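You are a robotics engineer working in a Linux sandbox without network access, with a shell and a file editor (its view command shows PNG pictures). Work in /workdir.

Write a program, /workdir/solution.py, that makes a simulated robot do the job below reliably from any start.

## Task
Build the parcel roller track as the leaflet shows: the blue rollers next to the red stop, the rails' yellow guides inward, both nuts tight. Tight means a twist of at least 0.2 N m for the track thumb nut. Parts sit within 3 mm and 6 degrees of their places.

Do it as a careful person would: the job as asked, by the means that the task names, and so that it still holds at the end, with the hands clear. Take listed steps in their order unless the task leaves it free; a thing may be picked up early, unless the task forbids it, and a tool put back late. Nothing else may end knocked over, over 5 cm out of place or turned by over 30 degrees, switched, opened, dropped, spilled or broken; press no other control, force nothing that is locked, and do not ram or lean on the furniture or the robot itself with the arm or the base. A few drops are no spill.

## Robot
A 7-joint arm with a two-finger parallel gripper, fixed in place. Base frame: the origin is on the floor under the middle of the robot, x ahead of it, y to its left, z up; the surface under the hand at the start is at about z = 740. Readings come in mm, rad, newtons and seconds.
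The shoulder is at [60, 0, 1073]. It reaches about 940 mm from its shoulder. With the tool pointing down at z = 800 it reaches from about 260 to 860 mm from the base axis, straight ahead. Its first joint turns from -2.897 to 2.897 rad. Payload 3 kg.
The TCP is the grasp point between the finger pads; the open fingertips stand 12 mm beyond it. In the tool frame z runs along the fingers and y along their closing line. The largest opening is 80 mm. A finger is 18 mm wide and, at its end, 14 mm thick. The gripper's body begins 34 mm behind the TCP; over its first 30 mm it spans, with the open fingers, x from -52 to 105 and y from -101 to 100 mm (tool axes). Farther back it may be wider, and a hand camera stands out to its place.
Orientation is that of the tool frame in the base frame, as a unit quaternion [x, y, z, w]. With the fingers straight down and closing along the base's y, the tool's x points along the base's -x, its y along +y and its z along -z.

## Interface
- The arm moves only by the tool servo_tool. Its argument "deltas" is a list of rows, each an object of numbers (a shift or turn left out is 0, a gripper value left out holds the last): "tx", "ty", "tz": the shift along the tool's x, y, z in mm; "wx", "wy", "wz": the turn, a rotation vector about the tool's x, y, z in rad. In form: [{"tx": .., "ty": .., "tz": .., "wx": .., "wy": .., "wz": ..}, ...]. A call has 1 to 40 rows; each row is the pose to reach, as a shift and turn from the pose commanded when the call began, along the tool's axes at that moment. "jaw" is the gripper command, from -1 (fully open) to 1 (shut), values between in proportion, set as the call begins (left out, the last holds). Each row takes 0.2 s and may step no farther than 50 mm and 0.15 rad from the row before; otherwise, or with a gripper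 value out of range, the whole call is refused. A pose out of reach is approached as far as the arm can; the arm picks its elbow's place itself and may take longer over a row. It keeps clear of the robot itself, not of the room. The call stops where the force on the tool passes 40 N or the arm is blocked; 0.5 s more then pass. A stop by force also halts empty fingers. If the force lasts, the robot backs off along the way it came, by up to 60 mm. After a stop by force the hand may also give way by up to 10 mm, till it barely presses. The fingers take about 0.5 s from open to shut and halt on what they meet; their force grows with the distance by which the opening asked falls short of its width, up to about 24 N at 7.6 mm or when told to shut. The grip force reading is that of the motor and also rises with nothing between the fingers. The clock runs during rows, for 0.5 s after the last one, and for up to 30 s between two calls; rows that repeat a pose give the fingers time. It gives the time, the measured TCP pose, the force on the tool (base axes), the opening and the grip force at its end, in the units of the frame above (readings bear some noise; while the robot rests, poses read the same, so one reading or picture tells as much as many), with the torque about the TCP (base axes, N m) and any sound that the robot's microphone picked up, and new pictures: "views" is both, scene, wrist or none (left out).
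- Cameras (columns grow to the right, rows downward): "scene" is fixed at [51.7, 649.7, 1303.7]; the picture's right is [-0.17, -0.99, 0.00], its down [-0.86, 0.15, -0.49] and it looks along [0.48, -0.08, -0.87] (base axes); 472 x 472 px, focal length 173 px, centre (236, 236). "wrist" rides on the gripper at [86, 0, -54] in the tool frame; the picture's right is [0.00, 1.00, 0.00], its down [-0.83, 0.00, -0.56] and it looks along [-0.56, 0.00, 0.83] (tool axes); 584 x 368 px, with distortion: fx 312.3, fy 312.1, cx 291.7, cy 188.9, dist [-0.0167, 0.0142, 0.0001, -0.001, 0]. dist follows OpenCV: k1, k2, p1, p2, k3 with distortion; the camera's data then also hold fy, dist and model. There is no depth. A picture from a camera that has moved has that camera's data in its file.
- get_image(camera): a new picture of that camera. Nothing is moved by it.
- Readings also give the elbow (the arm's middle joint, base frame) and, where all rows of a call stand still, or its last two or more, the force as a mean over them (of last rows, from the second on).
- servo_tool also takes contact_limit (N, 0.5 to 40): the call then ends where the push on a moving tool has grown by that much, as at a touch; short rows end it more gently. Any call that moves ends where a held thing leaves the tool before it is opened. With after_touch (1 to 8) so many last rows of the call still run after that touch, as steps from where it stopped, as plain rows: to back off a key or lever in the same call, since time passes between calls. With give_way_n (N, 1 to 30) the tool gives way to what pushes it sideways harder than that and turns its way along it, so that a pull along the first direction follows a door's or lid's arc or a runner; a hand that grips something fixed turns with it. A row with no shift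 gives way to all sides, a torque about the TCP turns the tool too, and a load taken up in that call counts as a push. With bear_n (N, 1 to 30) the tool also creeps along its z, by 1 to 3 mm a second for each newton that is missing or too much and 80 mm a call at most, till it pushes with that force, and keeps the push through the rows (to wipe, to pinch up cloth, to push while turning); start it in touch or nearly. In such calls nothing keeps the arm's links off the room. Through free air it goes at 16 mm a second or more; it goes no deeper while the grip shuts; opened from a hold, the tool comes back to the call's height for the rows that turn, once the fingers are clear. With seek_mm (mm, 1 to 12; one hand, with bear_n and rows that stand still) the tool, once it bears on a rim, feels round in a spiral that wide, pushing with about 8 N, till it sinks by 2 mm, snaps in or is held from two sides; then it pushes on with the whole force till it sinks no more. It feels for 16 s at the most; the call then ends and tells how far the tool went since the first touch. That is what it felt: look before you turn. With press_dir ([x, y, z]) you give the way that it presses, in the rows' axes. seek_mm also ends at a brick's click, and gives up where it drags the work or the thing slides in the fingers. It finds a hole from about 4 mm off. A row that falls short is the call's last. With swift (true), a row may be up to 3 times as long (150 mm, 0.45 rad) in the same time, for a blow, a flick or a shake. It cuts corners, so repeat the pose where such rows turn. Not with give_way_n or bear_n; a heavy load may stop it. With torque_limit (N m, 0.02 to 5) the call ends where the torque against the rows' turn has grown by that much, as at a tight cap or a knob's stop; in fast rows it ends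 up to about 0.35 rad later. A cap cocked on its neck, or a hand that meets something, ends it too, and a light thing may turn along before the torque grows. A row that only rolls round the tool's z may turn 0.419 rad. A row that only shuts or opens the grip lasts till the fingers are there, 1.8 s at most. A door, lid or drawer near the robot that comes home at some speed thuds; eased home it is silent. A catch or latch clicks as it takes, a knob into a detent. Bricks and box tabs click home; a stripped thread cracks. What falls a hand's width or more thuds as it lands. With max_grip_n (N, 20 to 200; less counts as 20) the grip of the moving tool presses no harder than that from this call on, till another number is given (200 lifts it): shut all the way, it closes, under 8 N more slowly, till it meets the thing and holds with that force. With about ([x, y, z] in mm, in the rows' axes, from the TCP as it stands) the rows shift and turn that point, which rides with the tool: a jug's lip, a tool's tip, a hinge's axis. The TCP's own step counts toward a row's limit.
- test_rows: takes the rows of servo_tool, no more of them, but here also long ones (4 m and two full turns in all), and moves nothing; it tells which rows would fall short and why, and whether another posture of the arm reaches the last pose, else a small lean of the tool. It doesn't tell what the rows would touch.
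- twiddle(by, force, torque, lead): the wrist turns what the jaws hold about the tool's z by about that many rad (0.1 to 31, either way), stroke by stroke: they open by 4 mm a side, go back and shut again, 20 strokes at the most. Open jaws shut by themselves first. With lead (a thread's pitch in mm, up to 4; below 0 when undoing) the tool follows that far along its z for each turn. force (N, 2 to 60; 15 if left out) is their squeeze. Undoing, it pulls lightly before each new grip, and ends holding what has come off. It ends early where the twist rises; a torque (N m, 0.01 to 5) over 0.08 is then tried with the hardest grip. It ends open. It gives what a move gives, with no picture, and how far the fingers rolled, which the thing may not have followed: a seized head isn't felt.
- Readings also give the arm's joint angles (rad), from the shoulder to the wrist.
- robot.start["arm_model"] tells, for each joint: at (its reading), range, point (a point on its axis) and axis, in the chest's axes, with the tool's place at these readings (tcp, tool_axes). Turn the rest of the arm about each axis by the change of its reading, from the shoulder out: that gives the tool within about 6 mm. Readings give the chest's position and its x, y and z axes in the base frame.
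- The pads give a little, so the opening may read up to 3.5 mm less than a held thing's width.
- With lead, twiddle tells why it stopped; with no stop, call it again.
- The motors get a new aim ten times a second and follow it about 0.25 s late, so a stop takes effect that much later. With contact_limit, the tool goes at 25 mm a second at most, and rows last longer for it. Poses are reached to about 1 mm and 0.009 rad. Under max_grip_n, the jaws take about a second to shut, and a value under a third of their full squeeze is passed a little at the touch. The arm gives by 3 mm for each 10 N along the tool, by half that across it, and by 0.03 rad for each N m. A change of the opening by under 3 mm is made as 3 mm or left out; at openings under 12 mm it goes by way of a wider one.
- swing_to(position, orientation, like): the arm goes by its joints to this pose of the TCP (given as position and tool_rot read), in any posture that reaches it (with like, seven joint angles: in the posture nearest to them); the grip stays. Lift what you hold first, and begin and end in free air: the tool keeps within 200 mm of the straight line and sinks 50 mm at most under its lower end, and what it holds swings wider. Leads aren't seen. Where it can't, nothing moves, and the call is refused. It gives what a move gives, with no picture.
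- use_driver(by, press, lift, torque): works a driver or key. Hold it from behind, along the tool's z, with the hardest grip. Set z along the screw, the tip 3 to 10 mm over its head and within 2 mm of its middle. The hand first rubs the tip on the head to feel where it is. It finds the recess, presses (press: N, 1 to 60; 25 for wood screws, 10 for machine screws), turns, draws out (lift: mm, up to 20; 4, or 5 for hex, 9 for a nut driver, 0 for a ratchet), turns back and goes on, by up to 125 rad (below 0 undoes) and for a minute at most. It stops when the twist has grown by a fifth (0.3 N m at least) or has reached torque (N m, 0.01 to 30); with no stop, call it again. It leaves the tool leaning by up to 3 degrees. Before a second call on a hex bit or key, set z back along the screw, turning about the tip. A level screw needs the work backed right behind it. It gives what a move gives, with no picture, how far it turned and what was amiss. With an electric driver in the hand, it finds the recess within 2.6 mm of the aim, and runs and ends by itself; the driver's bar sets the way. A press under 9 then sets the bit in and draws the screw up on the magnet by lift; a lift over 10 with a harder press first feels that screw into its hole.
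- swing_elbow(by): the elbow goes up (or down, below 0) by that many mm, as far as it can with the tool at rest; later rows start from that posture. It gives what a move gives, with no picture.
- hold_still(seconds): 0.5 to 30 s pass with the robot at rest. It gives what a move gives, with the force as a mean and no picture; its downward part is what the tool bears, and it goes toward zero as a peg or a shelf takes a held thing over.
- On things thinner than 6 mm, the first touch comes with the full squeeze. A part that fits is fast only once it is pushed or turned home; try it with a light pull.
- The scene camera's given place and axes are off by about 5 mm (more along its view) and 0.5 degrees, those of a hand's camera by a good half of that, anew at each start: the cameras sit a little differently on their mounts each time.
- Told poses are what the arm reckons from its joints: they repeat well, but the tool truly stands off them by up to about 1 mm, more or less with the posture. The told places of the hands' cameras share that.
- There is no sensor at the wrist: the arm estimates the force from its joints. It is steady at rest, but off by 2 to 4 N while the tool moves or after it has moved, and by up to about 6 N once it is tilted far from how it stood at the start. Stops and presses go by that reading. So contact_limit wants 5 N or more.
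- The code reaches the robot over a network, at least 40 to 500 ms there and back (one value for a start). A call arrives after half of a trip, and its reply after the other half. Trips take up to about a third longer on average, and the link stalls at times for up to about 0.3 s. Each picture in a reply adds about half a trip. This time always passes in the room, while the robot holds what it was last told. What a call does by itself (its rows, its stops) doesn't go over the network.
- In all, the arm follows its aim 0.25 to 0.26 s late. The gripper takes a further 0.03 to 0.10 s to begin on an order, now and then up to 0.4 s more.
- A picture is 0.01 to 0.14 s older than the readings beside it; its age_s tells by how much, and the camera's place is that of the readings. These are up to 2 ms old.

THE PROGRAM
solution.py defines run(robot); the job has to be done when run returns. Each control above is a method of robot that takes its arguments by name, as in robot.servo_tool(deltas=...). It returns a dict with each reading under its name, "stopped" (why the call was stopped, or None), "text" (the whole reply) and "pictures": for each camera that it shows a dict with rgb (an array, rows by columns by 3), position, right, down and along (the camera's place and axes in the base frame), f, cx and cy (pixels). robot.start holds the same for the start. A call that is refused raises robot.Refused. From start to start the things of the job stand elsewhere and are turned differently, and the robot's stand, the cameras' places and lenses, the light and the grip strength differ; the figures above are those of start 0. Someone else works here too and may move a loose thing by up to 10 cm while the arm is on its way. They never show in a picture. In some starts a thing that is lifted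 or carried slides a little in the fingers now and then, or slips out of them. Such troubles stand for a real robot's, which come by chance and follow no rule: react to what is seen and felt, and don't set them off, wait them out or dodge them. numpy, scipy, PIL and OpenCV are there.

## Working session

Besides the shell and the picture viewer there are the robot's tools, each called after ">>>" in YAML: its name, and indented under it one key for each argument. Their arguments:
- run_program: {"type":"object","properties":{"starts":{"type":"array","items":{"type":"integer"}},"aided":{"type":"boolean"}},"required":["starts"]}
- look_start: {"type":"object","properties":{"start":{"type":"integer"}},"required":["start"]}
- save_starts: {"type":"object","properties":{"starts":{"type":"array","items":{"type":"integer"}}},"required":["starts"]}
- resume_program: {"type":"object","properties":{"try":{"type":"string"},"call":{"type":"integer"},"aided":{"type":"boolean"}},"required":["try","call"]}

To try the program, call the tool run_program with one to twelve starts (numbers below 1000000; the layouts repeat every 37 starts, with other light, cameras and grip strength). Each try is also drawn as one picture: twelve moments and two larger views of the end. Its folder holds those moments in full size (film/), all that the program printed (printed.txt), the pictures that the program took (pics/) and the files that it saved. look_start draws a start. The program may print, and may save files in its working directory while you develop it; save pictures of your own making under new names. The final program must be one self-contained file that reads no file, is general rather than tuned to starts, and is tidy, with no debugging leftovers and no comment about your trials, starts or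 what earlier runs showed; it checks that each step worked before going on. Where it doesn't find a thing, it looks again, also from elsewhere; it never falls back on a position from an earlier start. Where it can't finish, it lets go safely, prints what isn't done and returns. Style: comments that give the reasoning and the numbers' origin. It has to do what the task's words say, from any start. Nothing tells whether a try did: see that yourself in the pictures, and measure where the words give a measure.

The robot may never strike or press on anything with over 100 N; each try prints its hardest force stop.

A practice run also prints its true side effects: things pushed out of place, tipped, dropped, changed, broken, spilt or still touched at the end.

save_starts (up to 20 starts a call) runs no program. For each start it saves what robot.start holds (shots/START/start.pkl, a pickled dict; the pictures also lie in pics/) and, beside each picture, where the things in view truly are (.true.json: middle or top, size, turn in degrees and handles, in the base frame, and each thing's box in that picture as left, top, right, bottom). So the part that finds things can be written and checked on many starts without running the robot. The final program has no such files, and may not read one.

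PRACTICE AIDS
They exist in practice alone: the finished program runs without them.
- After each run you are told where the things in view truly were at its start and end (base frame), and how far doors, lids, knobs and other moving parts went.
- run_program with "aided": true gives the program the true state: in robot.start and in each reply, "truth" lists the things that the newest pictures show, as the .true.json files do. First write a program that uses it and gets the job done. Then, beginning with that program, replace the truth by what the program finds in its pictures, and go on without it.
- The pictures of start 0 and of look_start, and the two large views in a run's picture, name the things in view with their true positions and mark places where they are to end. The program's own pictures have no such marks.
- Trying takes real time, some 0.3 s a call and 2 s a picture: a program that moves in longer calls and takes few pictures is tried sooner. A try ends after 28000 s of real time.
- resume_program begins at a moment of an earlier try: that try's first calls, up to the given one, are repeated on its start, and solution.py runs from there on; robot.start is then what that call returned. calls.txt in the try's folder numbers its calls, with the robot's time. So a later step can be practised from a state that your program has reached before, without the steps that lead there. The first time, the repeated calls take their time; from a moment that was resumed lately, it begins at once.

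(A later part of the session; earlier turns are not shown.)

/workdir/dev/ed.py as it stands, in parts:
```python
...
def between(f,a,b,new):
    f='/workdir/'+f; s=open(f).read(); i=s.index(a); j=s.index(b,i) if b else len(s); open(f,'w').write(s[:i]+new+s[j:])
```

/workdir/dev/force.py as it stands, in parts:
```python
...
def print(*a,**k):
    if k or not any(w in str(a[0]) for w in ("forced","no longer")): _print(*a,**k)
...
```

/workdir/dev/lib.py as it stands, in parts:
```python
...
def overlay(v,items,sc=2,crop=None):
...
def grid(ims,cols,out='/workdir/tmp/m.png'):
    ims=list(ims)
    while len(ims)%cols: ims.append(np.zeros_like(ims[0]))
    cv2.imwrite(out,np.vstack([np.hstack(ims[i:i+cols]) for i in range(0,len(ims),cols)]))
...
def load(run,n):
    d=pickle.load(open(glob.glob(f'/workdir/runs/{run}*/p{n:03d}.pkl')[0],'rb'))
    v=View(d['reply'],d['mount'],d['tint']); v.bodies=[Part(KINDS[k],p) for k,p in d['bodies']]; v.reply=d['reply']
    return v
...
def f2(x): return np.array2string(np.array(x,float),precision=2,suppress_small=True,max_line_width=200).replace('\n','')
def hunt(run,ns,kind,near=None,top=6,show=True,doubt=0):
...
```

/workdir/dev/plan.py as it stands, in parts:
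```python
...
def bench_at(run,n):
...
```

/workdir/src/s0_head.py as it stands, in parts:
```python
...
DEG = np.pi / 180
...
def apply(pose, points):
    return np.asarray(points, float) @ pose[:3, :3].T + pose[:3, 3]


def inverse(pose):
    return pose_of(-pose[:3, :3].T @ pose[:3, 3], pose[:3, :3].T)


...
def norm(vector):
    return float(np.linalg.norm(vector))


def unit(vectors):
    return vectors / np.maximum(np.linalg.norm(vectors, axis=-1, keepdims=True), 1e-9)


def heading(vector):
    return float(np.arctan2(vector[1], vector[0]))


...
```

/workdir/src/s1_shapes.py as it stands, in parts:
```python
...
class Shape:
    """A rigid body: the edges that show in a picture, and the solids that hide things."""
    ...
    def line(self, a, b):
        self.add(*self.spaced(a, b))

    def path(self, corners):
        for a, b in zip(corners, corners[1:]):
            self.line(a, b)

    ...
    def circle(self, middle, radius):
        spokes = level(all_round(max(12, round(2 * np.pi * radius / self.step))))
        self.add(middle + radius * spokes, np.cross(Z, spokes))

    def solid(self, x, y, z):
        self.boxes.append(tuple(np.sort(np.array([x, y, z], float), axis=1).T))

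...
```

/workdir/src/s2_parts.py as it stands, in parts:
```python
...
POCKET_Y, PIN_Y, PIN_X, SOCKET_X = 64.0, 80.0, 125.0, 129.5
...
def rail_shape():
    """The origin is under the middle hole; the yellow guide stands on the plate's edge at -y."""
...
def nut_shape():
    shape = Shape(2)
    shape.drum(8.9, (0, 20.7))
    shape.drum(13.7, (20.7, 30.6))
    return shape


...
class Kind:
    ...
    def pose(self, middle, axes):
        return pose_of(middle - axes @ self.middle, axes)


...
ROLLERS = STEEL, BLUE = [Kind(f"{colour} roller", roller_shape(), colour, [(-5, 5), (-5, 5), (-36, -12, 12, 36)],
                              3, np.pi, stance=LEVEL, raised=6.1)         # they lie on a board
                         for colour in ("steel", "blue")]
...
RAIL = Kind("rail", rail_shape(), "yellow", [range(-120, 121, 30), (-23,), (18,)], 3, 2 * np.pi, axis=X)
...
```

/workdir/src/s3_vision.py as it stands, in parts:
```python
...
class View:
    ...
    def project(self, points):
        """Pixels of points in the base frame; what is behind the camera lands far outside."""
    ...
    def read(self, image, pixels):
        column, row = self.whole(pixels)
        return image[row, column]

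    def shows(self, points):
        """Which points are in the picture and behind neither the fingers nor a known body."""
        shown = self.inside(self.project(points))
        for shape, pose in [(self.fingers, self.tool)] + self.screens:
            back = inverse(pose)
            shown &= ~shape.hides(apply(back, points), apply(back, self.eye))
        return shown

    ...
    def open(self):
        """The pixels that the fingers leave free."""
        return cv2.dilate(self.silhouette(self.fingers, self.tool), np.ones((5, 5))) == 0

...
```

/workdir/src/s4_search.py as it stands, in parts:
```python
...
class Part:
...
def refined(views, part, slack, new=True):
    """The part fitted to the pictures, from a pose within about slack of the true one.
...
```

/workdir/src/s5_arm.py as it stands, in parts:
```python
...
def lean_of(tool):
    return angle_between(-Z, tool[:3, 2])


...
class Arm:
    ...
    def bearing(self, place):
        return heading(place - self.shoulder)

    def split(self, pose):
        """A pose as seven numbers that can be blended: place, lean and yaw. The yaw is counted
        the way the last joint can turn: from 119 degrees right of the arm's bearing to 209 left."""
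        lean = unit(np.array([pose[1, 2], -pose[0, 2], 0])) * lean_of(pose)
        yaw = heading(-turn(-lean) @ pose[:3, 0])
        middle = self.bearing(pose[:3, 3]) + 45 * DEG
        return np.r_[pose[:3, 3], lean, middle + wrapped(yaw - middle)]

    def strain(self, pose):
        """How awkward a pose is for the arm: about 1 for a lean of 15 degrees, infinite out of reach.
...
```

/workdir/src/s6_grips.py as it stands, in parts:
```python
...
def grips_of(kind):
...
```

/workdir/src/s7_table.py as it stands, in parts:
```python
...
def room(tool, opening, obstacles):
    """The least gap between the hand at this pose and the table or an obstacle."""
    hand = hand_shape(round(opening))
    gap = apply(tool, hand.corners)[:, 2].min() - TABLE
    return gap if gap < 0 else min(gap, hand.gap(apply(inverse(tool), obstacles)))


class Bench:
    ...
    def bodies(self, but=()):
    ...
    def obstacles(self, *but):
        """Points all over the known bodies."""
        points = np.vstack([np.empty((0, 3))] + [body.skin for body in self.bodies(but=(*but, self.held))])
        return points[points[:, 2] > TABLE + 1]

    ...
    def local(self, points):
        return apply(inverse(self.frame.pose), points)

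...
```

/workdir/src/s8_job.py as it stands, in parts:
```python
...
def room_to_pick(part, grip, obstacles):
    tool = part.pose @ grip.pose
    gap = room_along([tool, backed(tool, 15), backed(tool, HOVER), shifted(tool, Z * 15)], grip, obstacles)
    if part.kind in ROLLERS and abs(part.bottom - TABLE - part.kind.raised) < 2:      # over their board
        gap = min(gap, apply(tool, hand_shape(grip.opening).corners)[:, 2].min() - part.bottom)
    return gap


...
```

View /workdir/tmp/m.png

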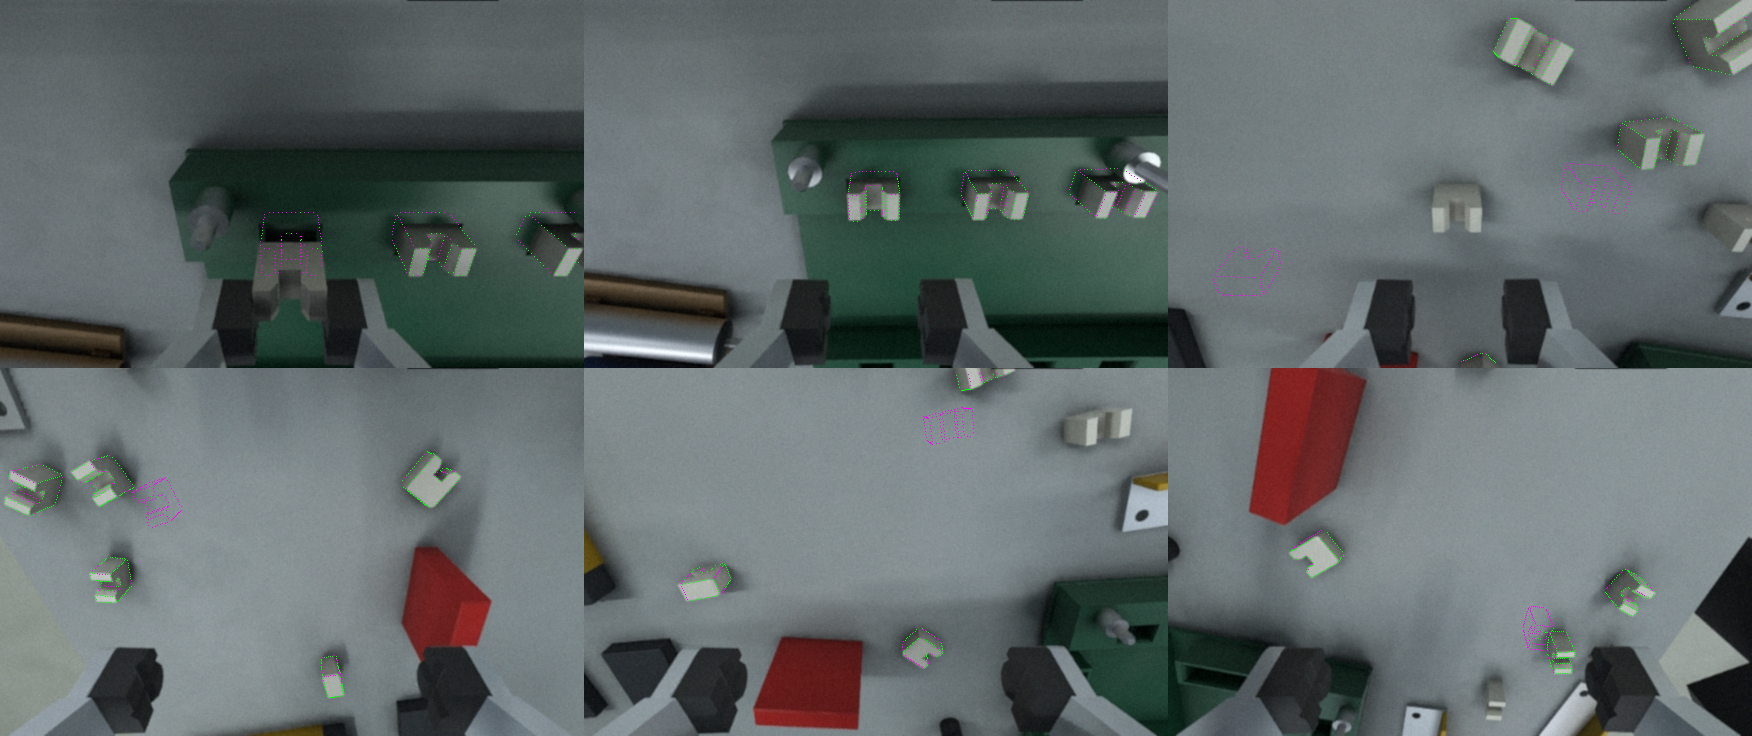

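```bash
cd /workdir && sed -n 95,168p runs/025_start18/log.txt | grep -v -E "in hand|frame \[|press|down|inspect|off seat" | cut -c1-170; cat > tmp/a.py <<'E'
exec(open('/workdir/dev/plan.py').read())
b=bench_at('025_start18',66)
for p in b.loose: print(p.kind.name,f2(b.local(p.middle)),f2(p.middle),f2(p.pose[2,:3]))
E
python tmp/a.py
```

```text
block at 0 in the near wall 283.60 85
  plan cost 2.49 [219.27 -191.03 11.50] -> [0.00 -64.00 20.00] width 20 leans (5 5) yaws (8 -22) room 5.20 3.38 86
[p36]  hover [0.03 0.39 0.00] 1.97 ()
  shut None 19.20 [-0.44 -0.00 0.03]
block at -50 in the near wall 302.70 86
  plan cost 2.47 [202.60 -215.20 11.41] -> [-50.00 -64.00 20.00] width 20 leans (10 10) yaws (14 -26) room 12.00 2.71 87
[p39]  hover [0.25 -0.22 0.00] 2.14 ()
  shut None 18.90 [-0.44 -0.22 -0.91]
block at 50 in the near wall 326.20 87
  plan cost 4.03 [201.70 -254.97 11.40] -> [50.00 -64.00 20.00] width 20 leans (10 10) yaws (-44 -17) room 12.00 2.71 88
   test_rows every row is in reach
[p42]  hover [-0.17 -0.00 0.00] 1.96 ()
  shut None 18.90 [0.01 0.09 -0.83]
  FORCED block
  DROP block [69.35 -82.68 58.99]
[p43][p44][p45]  hunt block 0 [69.35 -82.68 20.07] 89
  new block [100.05 -106.57 5.94] up [0.01 1.00 -0.00] 0.76 ((0.66 1.00 0.00 1.00) (0.83 1.00 0.00 1.00) (0.79 1.00 0.00 0.84))
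  plan cost 10.61 [231.33 -40.58 6.21] -> [224.76 -145.83 6.25] width 20 leans (5 5) yaws (47 -14) room 5.21 5.17 104
   test_rows every row is in reach
[p46]  hover [0.29 -0.14 0.00] 2.06 ()
  shut None 18.90 [-0.44 -0.17 0.06]
[p48][p49][p50]  hunt block 0 [227.48 -134.83 20.07] 105
  new block [226.92 -135.03 6.53] up [0.00 1.00 0.03] 0.79 ((0.87 1.00 0.00 1.00) (0.83 1.00 0.00 1.00) (0.66 1.00 0.00 1.00))
  plan cost 16.27 [369.34 -109.27 10.32] -> [203.97 -44.36 18.43] width 12 leans (24 35) yaws (112 15) room 8.70 12.00 115
   test_rows every row is in reach
[p51]  hover [1.24 -0.70 0.00] 1.55 ()
  shut None 11.10 [-0.50 0.12 -0.25]
[p53][p54][p55]  hunt block 0 [206.97 -54.18 20.07] 116
  new block [204.57 -45.71 11.21] up [0.01 -0.01 1.00] 0.75 ((0.86 1.00 0.00 1.00) (0.81 1.00 0.00 1.00) (0.58 1.00 0.00 1.00))
  plan cost 1.37 [204.57 -45.71 11.21] -> [50.00 -64.00 20.00] width 20 leans (1 0) yaws (-76 -17) room 12.00 4.00 122
[p56]  hover [0.14 -0.26 0.00] 1.91 ()
  shut None 18.90 [0.05 -0.19 -0.10]
block at -100 in the near wall 469.90 122
  plan cost 22.79 [227.13 -135.16 6.49] -> [241.26 -171.79 0.87] width 20 leans (29 50) yaws (166 -41) room 2.81 7.57 127
   test_rows every row is in reach
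[p59]  hover [1.32 0.71 0.00] 1.88 ()
  shut None 19.20 [-0.05 0.50 0.21]
[p61][p62][p63]  hunt block 0 [239.92 -173.23 20.03] 128
  new block [243.66 -171.53 11.17] up [0.01 0.01 1.00] 0.74 ((0.82 1.00 0.00 1.00) (0.77 1.00 0.00 1.00) (0.62 1.00 0.00 1.00))
  plan cost 3.60 [243.66 -171.53 11.17] -> [-100.00 -64.00 20.00] width 12 leans (6 5) yaws (38 60) room 12.00 3.23 136
[p64]  hover [-0.28 -0.09 0.00] 2.10 ()
  shut None 11.30 [-0.37 0.09 -0.07]
block at 100 in the near wall 546.60 137
  GAVEUP no grip
stop [305.14 -42.69  32.07] [549.78 350.82 772.  ] [0. 0. 1.]
nut [300.24 119.85  16.07] [665.49 465.08 756.  ] [0. 0. 1.]
nut [205.48  55.85  16.07] [554.09 490.92 756.  ] [0. 0. 1.]
rail [ -23.58 -168.4    18.07] [233.89 505.98 758.  ] [0. 0. 1.]
rail [  35.1  -269.62   18.07] [199.71 394.1  758.  ] [0. 0. 1.]
steel roller [-279.12 -205.02   19.17] [ 33.07 668.21 759.1 ] [0. 1. 0.]
steel roller [-246.37  -40.52   19.17] [175.86 756.23 759.1 ] [0. 1. 0.]
steel roller [-268.21 -150.06   19.17] [ 80.76 697.64 759.1 ] [0. 1. 0.]
blue roller [-289.89 -260.01   19.17] [-14.53 638.66 759.1 ] [0. 1. 0.]
blue roller [-257.21  -95.19   19.17] [128.43 726.94 759.1 ] [0. 1. 0.]
block [ 100.2  -106.25    5.93] [363.68 457.65 745.86] [ 0.01  1.   -0.  ]
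```

```bash
cd /workdir && grep -n -B2 -A3 "steel roller at -100" runs/025_start11/log.txt | cut -c1-200; cat > tmp/t3.py <<'E'
exec(open('/workdir/dev/plan.py').read())
b=bench_at('025_start11',102); arm=b.arm; p=[x for x in b.loose if x.kind is STEEL][0]; ob=b.obstacles(p)
for q in b.loose:
    if q.kind in ROLLERS: print(q.kind.name,f2(q.middle),f2(b.local(q.middle)),norm((q.middle-arm.shoulder)[:2]),(heading(q.pose[:3,2])-arm.bearing(q.middle))/DEG)
def stretch(pose):
    o=pose[:3,3]-207*pose[:3,2]-arm.shoulder; return norm(o-88*unit(o-(o@pose[:3,2])*pose[:3,2]))
R=[]
for g in grips_of(STEEL):
    t=p.pose@g.pose
    if stretch(t)<722 and lean_of(t)<56*DEG: R.append((stretch(t),lean_of(t)/DEG,np.arcsin(t[2,1])/DEG,g.pose[2,3],g.cost,arm.strain(t),room(t,g.opening,ob),room_to_pick(p,g,ob),(arm.split(t)[6]-arm.bearing(p.middle))/DEG))
R=np.array(R); print(len(R)); np.set_printoptions(precision=1,suppress=True,linewidth=200)
R=R[(R[:,7]>-2.5)]; print(R[np.argsort(R[:,0])][:30])
ims=[overlay(load('025_start11',n),[],1) for n in (9,10,96,99)]
grid(ims,2)
E
python tmp/t3.py
```

```text
236-[p101][p102]  inspect 0.79 ((0.77 1.00 0.00 1.00) (0.80 1.00 0.00 0.93))
237-  off seat [0.18 0.18 -0.28] 0.26
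238:steel roller at -100 837.90 193
239-  GAVEUP no grip
240-blue roller at 50 837.90 232
241-  plan cost 1.20 [-226.26 -193.02 19.00] -> [50.00 0.00 37.00] width 26 leans (0 0) yaws (57 -25) room 7.00 6.00 237
blue roller [ 84.78 676.73 759.1 ] [-226.26 -193.02   19.  ] 677.0891992019176 -122.84679324783234
steel roller [212.75 860.51 759.1 ] [-308.92   15.12   19.  ] 873.8855375231856 -114.96410048964145
blue roller [180.82 814.58 759.1 ] [-288.23  -36.86   19.  ] 823.4056645432685 -116.47828831610467
218
[[ 708.1   28.    20.    31.4    7.5    6.2   -2.    -2.1 -111.4]
 [ 708.1   28.   -20.    31.4    7.5    4.6   -2.    -2.1   68.6]
 [ 710.6   24.8  -20.    30.6    7.5    4.2   -1.1   -1.4   67.7]
 [ 710.6   24.8   20.    30.6    7.5    5.3   -1.1   -1.4 -112.3]
 [ 713.9   28.    20.    15.4    5.5    7.9   -1.8   -2.1 -111.4]
 [ 713.9   28.   -20.    15.4    5.5    6.2   -1.8   -2.1   68.6]
 [ 714.1   22.3  -20.    29.7    7.5    inf   -0.6   -0.8   66.8]
 [ 714.1   22.3   20.    29.7    7.5    inf   -0.6   -0.8 -113.2]
 [ 715.    37.7   15.    33.7    7.5    inf   -0.4   -1.5 -110.2]
 [ 715.3   33.2   15.    33.     7.5    inf   -0.    -0.9 -110.9]
 [ 715.3   33.2  -15.    33.     7.5    inf   -0.    -0.9   69.1]
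 [ 715.7   42.3   15.    34.4    7.5    inf   -0.9   -2.  -109.5]
 [ 716.4   28.9   15.    32.2    7.5    inf    0.    -0.3 -111.6]
 [ 716.4   28.9  -15.    32.2    7.5    inf    0.    -0.3   68.4]
 [ 716.6   24.8   20.    14.6    5.5    inf   -1.1   -1.4 -112.3]
 [ 716.6   24.8  -20.    14.6    5.5    inf   -1.1   -1.4   67.7]
 [ 717.2   46.9   15.    35.1    7.5    inf   -1.2   -2.4 -108.7]
 [ 717.5   28.9   15.    31.4    4.5    inf   -0.    -2.1 -111.6]
 [ 717.5   28.9  -15.    31.4    4.5    inf   -0.    -2.1   68.4]
 [ 718.5   28.   -20.     3.4    4.     inf   -1.5   -2.1   68.6]
 [ 718.5   28.    20.     3.4    4.     inf   -1.5   -2.1 -111.4]
 [ 718.5   24.8   15.    31.4    7.5    inf    1.1    0.3 -112.3]
 [ 718.5   24.8  -15.    31.4    7.5    inf    1.1    0.3   67.7]
 [ 718.6   20.6   20.    28.9    7.5    inf   -0.6   -0.6 -114.1]
 [ 718.6   20.6  -20.    28.9    7.5    inf   -0.6   -0.6   65.9]
 [ 719.5   24.8   15.    30.7    4.5    inf   -0.    -1.5 -112.3]
 [ 719.5   24.8  -15.    30.7    4.5    inf   -0.    -1.5   67.7]
 [ 719.6   20.6  -20.    28.7    4.5    inf   -0.7   -1.9   65.9]
 [ 719.6   20.6   20.    28.7    4.5    inf   -0.7   -1.9 -114.1]
 [ 720.    37.7   15.    17.7    5.5    inf   -0.7   -1.5 -110.2]]
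```

View /workdir/tmp/m.png

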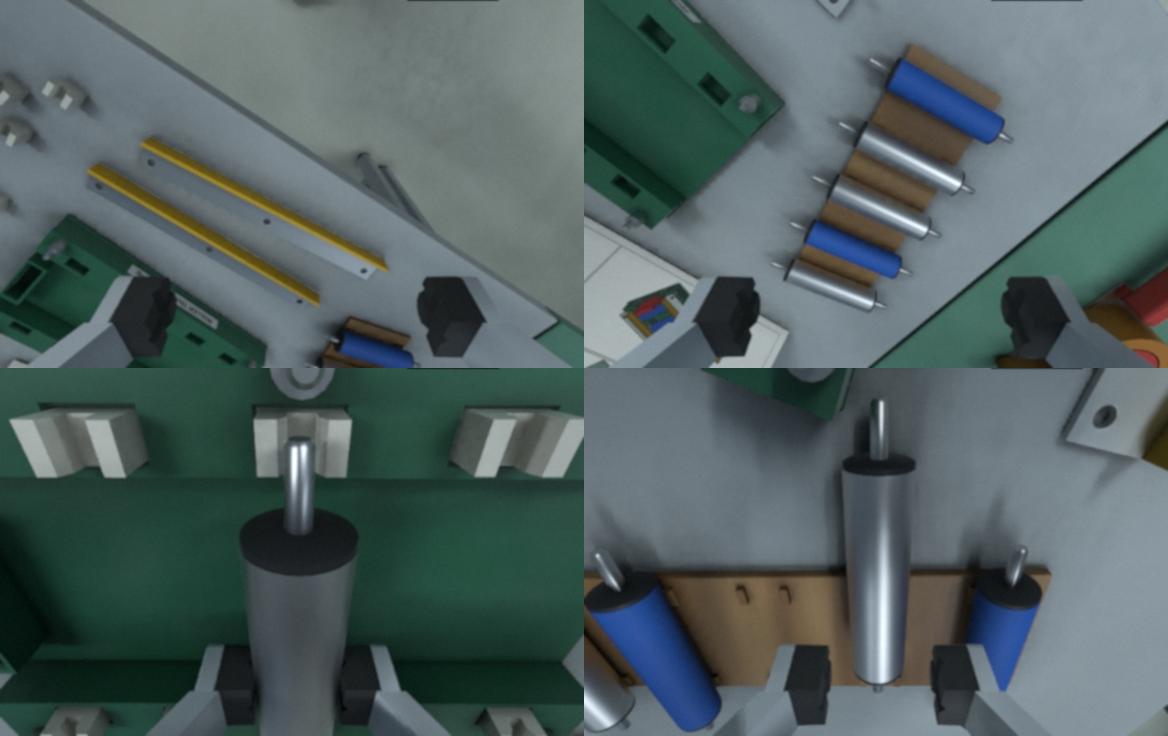

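```bash
cd /workdir && cat > tmp/a.py <<'E'
exec(open('/workdir/dev/ed.py').read())
between('src/s2_parts.py','def rail_shape():','def nut_shape():','''def rail_shape():
    """The origin is under the middle hole; the yellow guide stands on the plate's edge at -y."""
    shape = Shape(4)
    shape.solid((-135, 135), (-25, 9), (0, 4))
    shape.solid((-135, 135), (-25, -21.1), (0, 21.6))
    profile = [(-25, 0), (9, 0), (9, 4), (-21.1, 4), (-21.1, 21.6), (-25, 21.6)]
    for y, z in profile:
        shape.line((-135, y, z), (135, y, z))
    for x in (-135, 135):
        shape.path([(x, y, z) for y, z in profile + profile[:1]])
    for x, z in product((-PIN_X, 0, PIN_X), (0, 4)):
        shape.circle(np.array([x, 0, z]), 3.6)
    return shape


''')
E
cat dev/ed.py; cp src/s2_parts.py tmp/s2_before.py; python tmp/a.py; sed -n '/def rail_shape/,/def leaflet_shape/p' src/s2_parts.py
cat > tmp/a.py <<'E'
exec(open('/workdir/dev/lib.py').read())
ims=[]
for run,n in (('025_start11',46),('025_start11',47),('025_start11',49),('025_start21',85)):
    v=load(run,n); p=min([b for b in load(run,20).bodies if b.kind is RAIL],key=lambda b:norm(b.middle-v.eye)+(1000 if run[-1:]=='1' and run[-2]=='1' and apply(inverse(v.bodies[0].pose),b.middle)[1]>-200 else 0))
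    q=refined([v],p,1.5,False); print(f2([q.score]),q.info)
    ims.append(overlay(v,[(q.shape,q.pose)],1.5))
grid(ims,2)
E
python tmp/a.py; grep -h "gone rail" runs/025_start11/log.txt
```

```text
def sub(f,a,b,n=1):
    f='/workdir/'+f; s=open(f).read(); assert a in s,(f,a); open(f,'w').write(s.replace(a,b,n))
def between(f,a,b,new):
    f='/workdir/'+f; s=open(f).read(); i=s.index(a); j=s.index(b,i) if b else len(s); open(f,'w').write(s[:i]+new+s[j:])
def rail_shape():
    """The origin is under the middle hole; the yellow guide stands on the plate's edge at -y."""
    shape = Shape(4)
    shape.solid((-135, 135), (-25, 9), (0, 4))
    shape.solid((-135, 135), (-25, -21.1), (0, 21.6))
    profile = [(-25, 0), (9, 0), (9, 4), (-21.1, 4), (-21.1, 21.6), (-25, 21.6)]
    for y, z in profile:
        shape.line((-135, y, z), (135, y, z))
    for x in (-135, 135):
        shape.path([(x, y, z) for y, z in profile + profile[:1]])
    for x, z in product((-PIN_X, 0, PIN_X), (0, 4)):
        shape.circle(np.array([x, 0, z]), 3.6)
    return shape


def nut_shape():
    shape = Shape(2)
    shape.drum(8.9, (0, 20.7))
    shape.drum(13.7, (20.7, 30.6))
    return shape


def leaflet_shape():
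[0.24] [(0.37, np.float64(1.35), np.float64(0.55), 0.96)]
[0.81] [(0.81, np.float64(1.35), np.float64(0.0), 1.0)]
[0.87] [(0.87, np.float64(1.35), np.float64(0.0), 1.0)]
[0.] [(0.0, np.float64(0.35), np.float64(0.0), 0.89)]
[p46]  gone rail [-1.55 -249.74 18.15] 0.33 ((0.53 1.35 0.55 0.80))
[p50]  gone rail [-2.23 -249.58 17.31] 0.34 ((0.50 1.35 0.53 0.81))
[p54]  gone rail [-2.14 -249.59 17.86] 0.39 ((0.57 1.35 0.49 0.76))
[p58]  gone rail [9.16 -246.53 9.13] 0.20 ((0.20 1.35 0.01 0.91))
```

View /workdir/tmp/m.png

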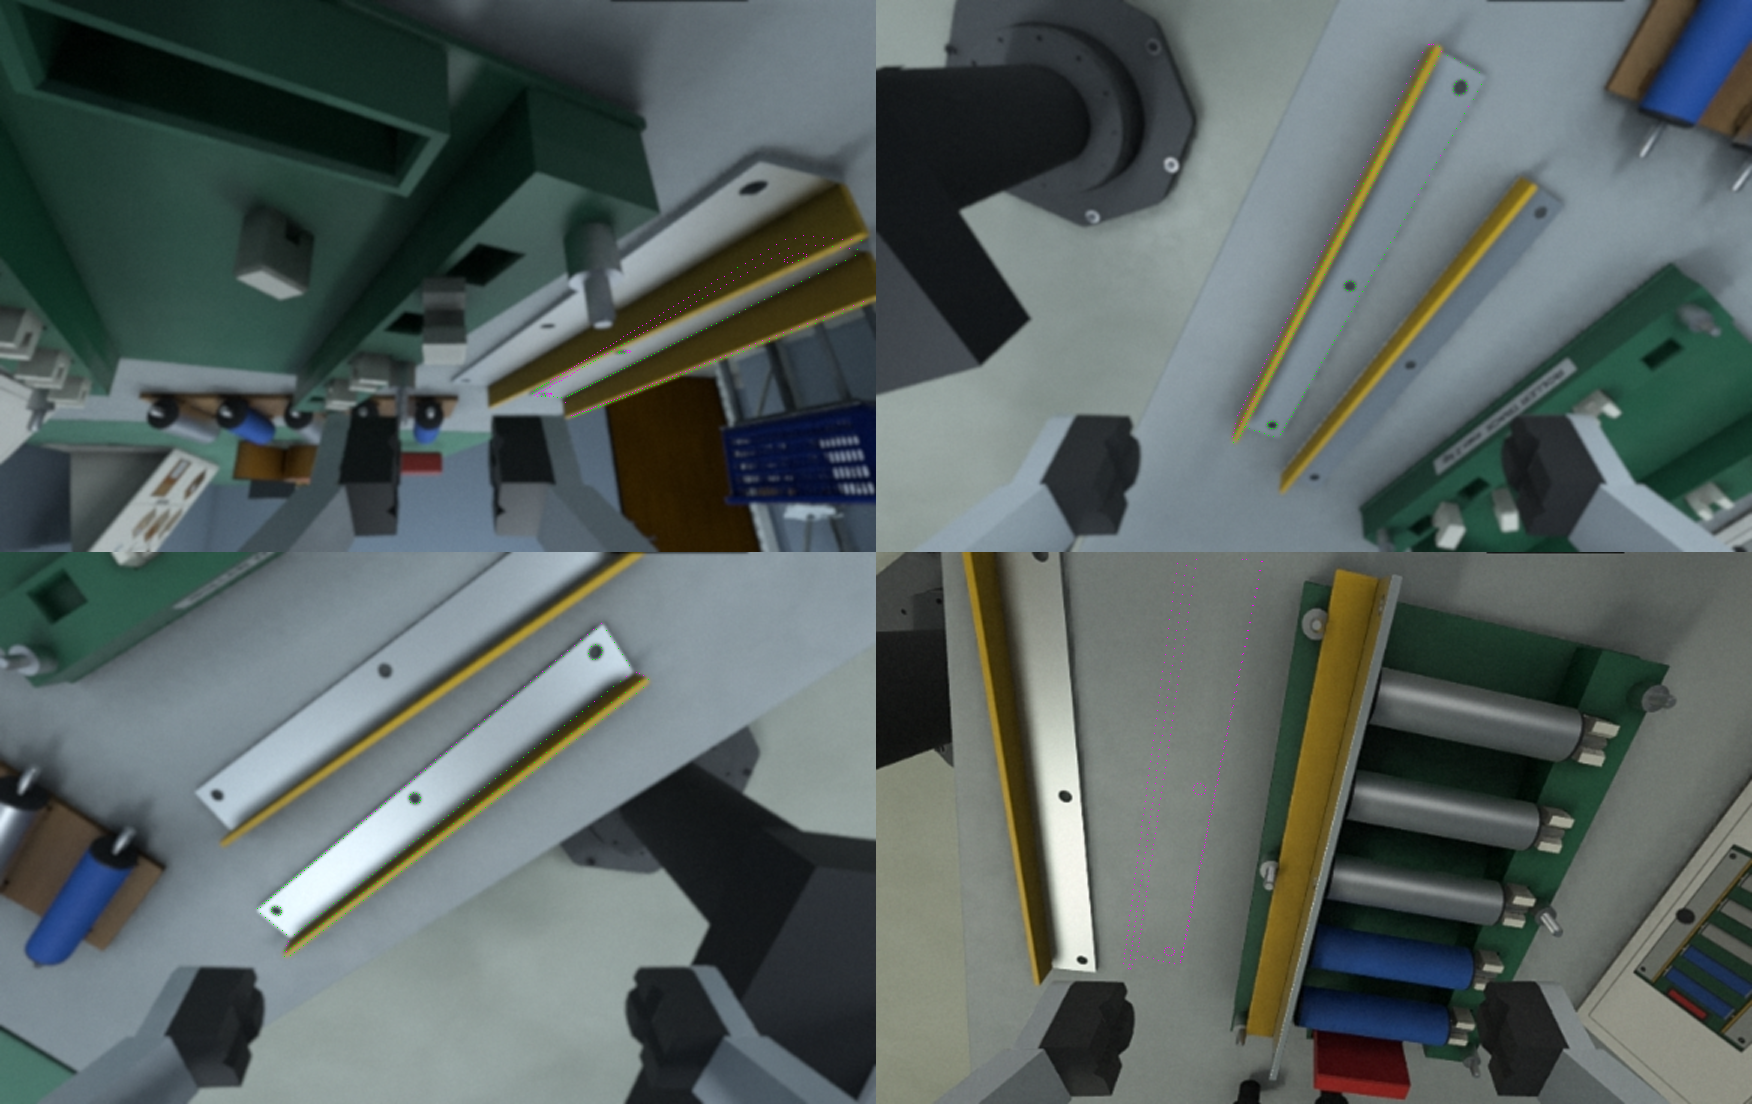

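```bash
cd /workdir && cat > tmp/a.py <<'E'
exec(open('/workdir/dev/lib.py').read())
ims=[]
for run,n in (('025_start21',87),('025_start18',94),('025_start17',84),('025_start17',88),('025_start11',148),('025_start22',124),('025_start20',106),('025_start23',94)):
    vs,f=hunt(run,(n-2,n-1,n),RAIL,show=False,top=3)
    if f: ims.append(overlay(vs[0],[(f[0].shape,f[0].pose)],3,(f[0].middle,200)));ims.append(overlay(vs[2],[(f[0].shape,f[0].pose)],3,(f[0].middle,200)))
grid(ims,4)
E
python tmp/a.py 2>&1 | grep -v "^--"
```

```text
1751 starts 16.1 s
[-11.98 -73.25  43.72] up [0.   1.   0.02] [0.82] [0.77 0.84 0.84] [388, 386, 322]
[-11.98 -73.25  43.72] up [0.   1.   0.02] [0.82] [0.77 0.84 0.84] [388, 386, 322]
[-11.98 -73.25  43.72] up [0.   1.   0.02] [0.82] [0.77 0.84 0.84] [388, 386, 322]
[-11.98 -73.25  43.72] up [0.   1.   0.02] [0.82] [0.77 0.84 0.84] [388, 386, 322]
1653 starts 16.0 s
[-5.92 51.12 55.71] up [-0.    0.73  0.68] [0.75] [0.84 0.75 0.67] [391, 367, 392]
[-5.92 51.12 55.71] up [-0.    0.73  0.68] [0.75] [0.84 0.75 0.67] [391, 367, 392]
[-5.92 51.12 55.71] up [-0.    0.73  0.68] [0.75] [0.84 0.75 0.67] [391, 367, 392]
[-5.92 51.12 55.72] up [-0.    0.73  0.68] [0.75] [0.84 0.75 0.67] [391, 367, 392]
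2296 starts 20.4 s
[ 2.6  52.7  52.28] up [-0.    0.89  0.46] [0.81] [0.86 0.82 0.74] [395, 392, 395]
[ 2.6  52.7  52.28] up [-0.    0.89  0.46] [0.81] [0.86 0.82 0.74] [395, 392, 395]
[ 2.6  52.7  52.28] up [-0.    0.89  0.46] [0.81] [0.86 0.82 0.74] [395, 392, 395]
[ 2.6  52.7  52.28] up [-0.    0.89  0.46] [0.81] [0.86 0.82 0.74] [395, 392, 395]
2382 starts 20.3 s
[ 2.01 53.95 51.  ] up [-0.01  0.91  0.41] [0.84] [0.88 0.81 0.84] [395, 374, 395]
[ 2.01 53.95 51.  ] up [-0.01  0.91  0.41] [0.84] [0.88 0.81 0.84] [395, 374, 395]
[ 2.   53.93 51.03] up [-0.01  0.91  0.41] [0.84] [0.87 0.82 0.84] [395, 374, 395]
[ 2.01 53.95 50.99] up [-0.01  0.91  0.41] [0.84] [0.88 0.81 0.84] [395, 374, 395]
2122 starts 46.3 s
[ -4.69 -47.36  56.31] up [-0.01  0.62  0.79] [0.77] [0.77 0.8  0.75] [395, 365, 365]
[ -4.69 -47.36  56.31] up [-0.01  0.62  0.79] [0.77] [0.77 0.8  0.75] [395, 365, 365]
[ -4.69 -47.36  56.31] up [-0.01  0.62  0.79] [0.77] [0.77 0.8  0.75] [395, 365, 365]
[ -4.69 -47.36  56.31] up [-0.01  0.62  0.79] [0.77] [0.77 0.8  0.75] [395, 365, 365]
1696 starts 15.1 s
[  0.59 -72.95  43.72] up [0.   1.   0.03] [0.84] [0.8  0.83 0.9 ] [388, 371, 322]
[  0.59 -72.95  43.72] up [0.   1.   0.03] [0.84] [0.8  0.83 0.9 ] [388, 371, 322]
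[  0.59 -72.95  43.72] up [0.   1.   0.03] [0.79] [0.8  0.83 0.9 ] [388, 371, 322]
[  0.59 -72.95  43.72] up [0.   1.   0.03] [0.79] [0.8  0.83 0.9 ] [388, 371, 322]
721 starts 12.1 s
[-5.96 32.14 67.16] up [ 0. -0.  1.] [0.9] [0.88 0.85 0.96] [318, 308, 395]
[-5.96 32.14 67.16] up [ 0. -0.  1.] [0.9] [0.88 0.85 0.96] [318, 308, 395]
[-5.97 32.14 67.16] up [ 0. -0.  1.] [0.9] [0.88 0.85 0.96] [318, 308, 395]
[-5.96 32.14 67.16] up [ 0. -0.  1.] [0.9] [0.88 0.85 0.96] [318, 308, 395]
638 starts 9.9 s
[ -22.33 -196.04   33.17] up [-0.11  0.07  0.99] [0.9] [0.85 0.96 0.88] [324, 328, 394]
[ -22.33 -196.04   33.17] up [-0.11  0.07  0.99] [0.9] [0.85 0.96 0.88] [324, 328, 394]
[ -22.33 -196.04   33.17] up [-0.11  0.07  0.99] [0.9] [0.85 0.96 0.88] [324, 328, 394]
[ -22.33 -196.04   33.17] up [-0.11  0.07  0.99] [0.9] [0.85 0.96 0.88] [324, 328, 394]
```

View /workdir/tmp/m.png

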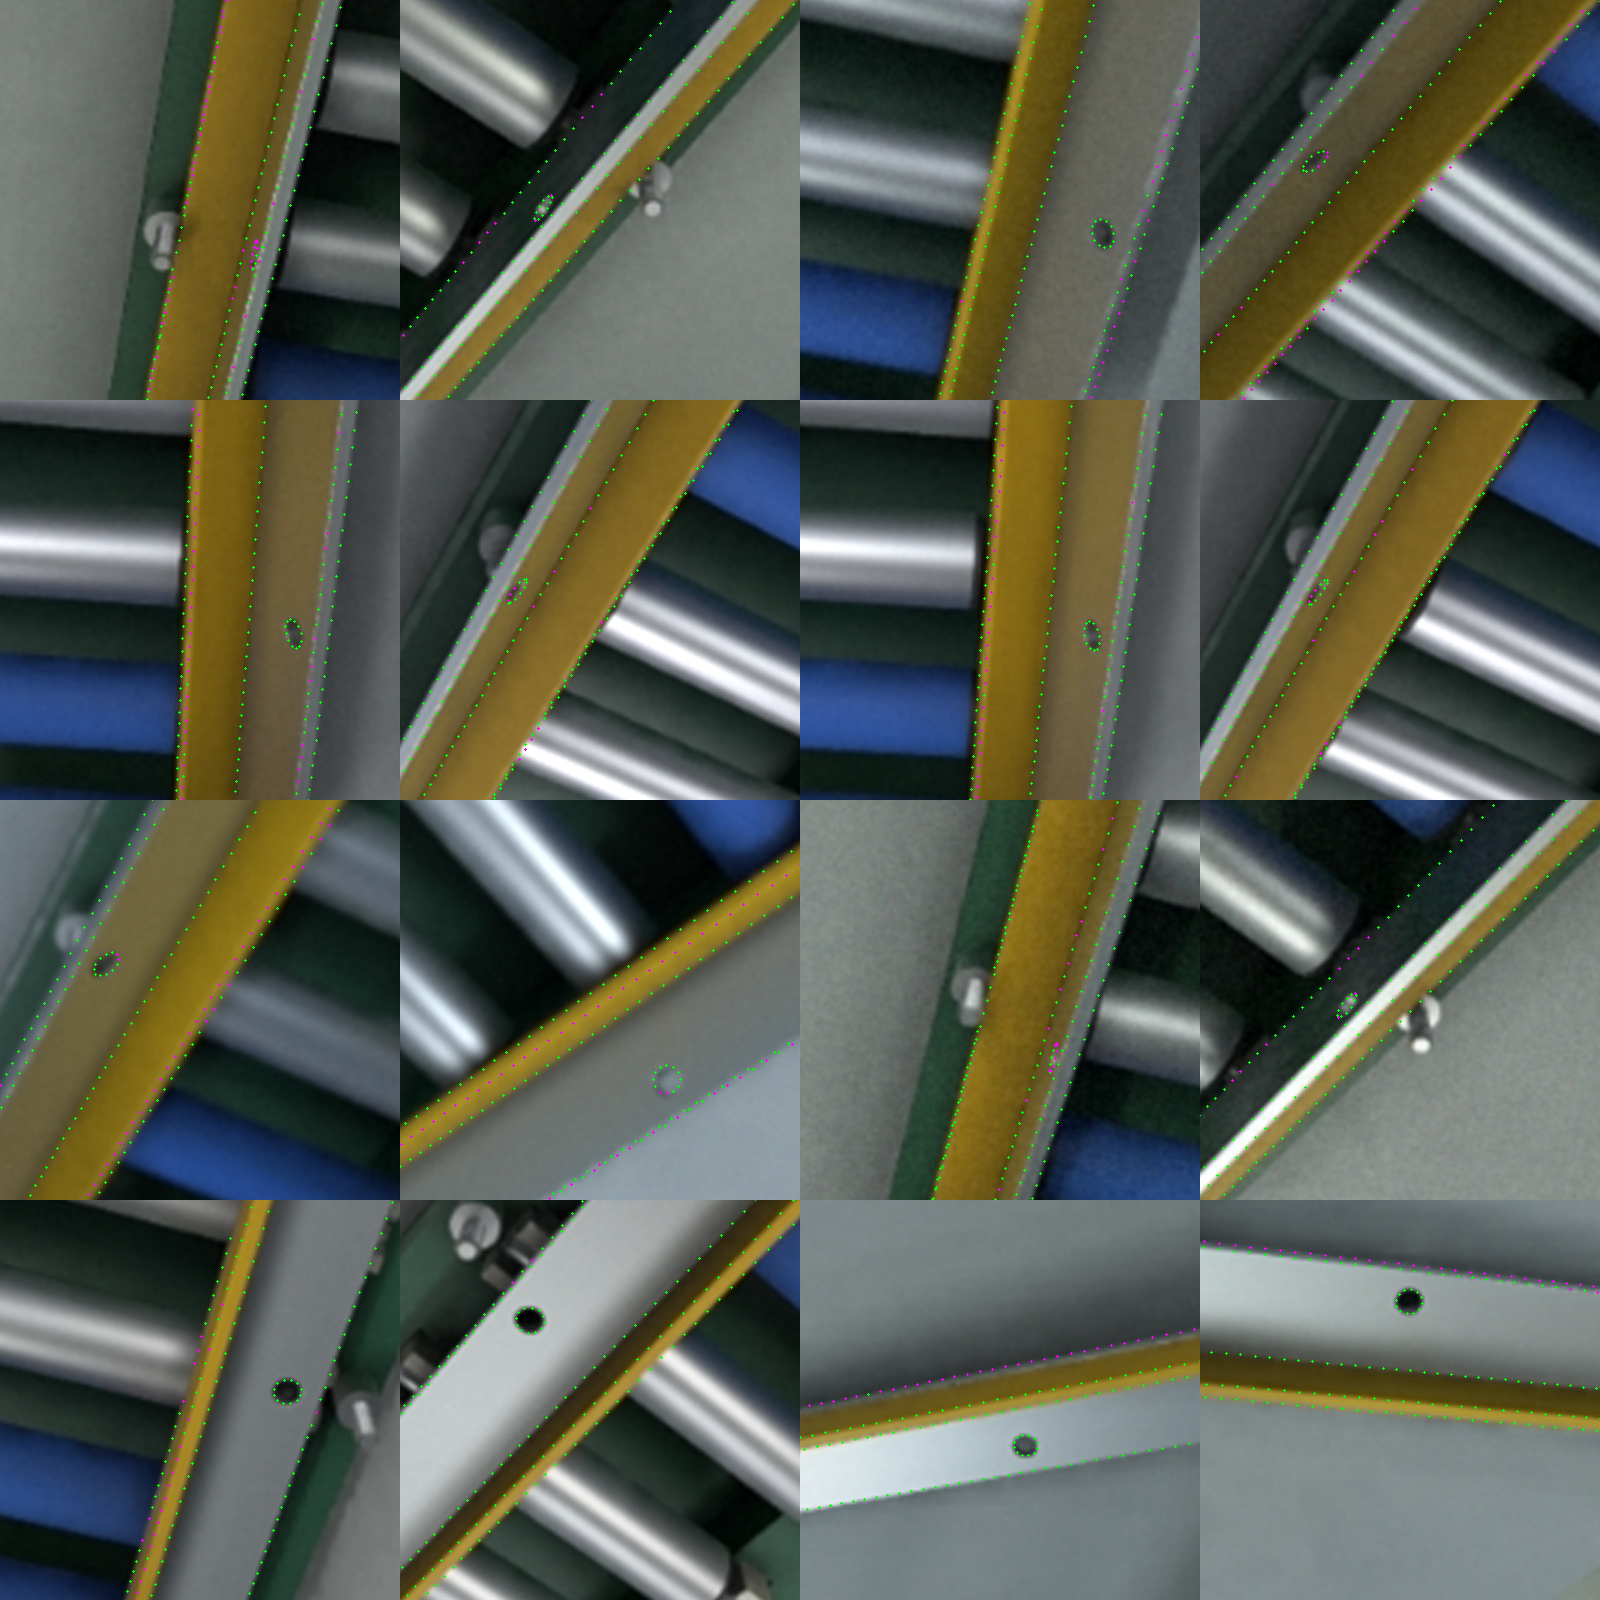

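```bash
cd /workdir && nproc && cat > tmp/a.py <<'E'
exec(open('/workdir/dev/lib.py').read())
import multiprocessing as mp
new=RAIL.shape
ns={}; exec(open('/workdir/src/s0_head.py').read()+open('/workdir/src/s1_shapes.py').read()+open('/workdir/tmp/s2_before.py').read(),ns); old=ns['RAIL'].shape
third=rail_shape(); third.line((-135,-25,4),(135,-25,4))
def one(run):
    out=[]
    truth=[b for b in load(run,22).bodies if b.kind is RAIL]
    for n in range(7,13):
        v=load(run,n); v.screens=[(b.shape,b.pose) for b in v.bodies if b.kind is not RAIL]
        for t in truth:
            if v.shows(t.core).mean()<0.6: continue
            row=[]
            for sh in (old,new,third):
                RAIL.shape=sh; p=refined([v],Part(RAIL,t.pose),3); row+=[p.score,norm(p.middle-t.middle)]
            out.append(row)
    return out
runs=sorted(os.path.basename(d) for d in glob.glob('/workdir/runs/02[345]_*') if os.path.exists(d+'/p022.pkl'))
with mp.Pool(4) as P: R=np.array(sum(P.map(one,runs),[]))
print(len(R)); print(f2(np.percentile(R,[5,25,50,75,95],axis=0)).replace(']',']\n'))
E
python tmp/a.py
```

```text
2
59
[[0.67 0.   0.67 0.02 0.59 0.09]
 [0.83 0.   0.74 0.05 0.7  0.11]
 [0.91 0.18 0.78 0.25 0.74 0.27]
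 [0.96 0.86 0.82 0.88 0.79 0.82]
 [0.99 4.02 0.87 3.25 0.85 3.25]
]
```

```bash
cd /workdir && cat > tmp/a.py <<'E'
exec(open('/workdir/dev/lib.py').read())
ims=[]
for run,n,m in (('025_start23',93,94),('025_start23',94,94),('025_start23',92,94),('025_start20',105,106),('025_start21',87,87),('025_start21',86,87)):
    v=load(run,n); p=[b for b in load(run,m+1).bodies if b.kind is RAIL]
    p=min(p,key=lambda b:norm(v.project(b.middle)-v.centre))
    for x in (-125,):
        c=apply(p.pose,(x*np.sign((v.eye-p.middle)@p.pose[:3,0])*-1,-10,5))
        ims.append(overlay(v,[(p.shape,p.pose)],7,(c,260)))
grid(ims,3)
E
python tmp/a.py
```

```text
(no output)
```

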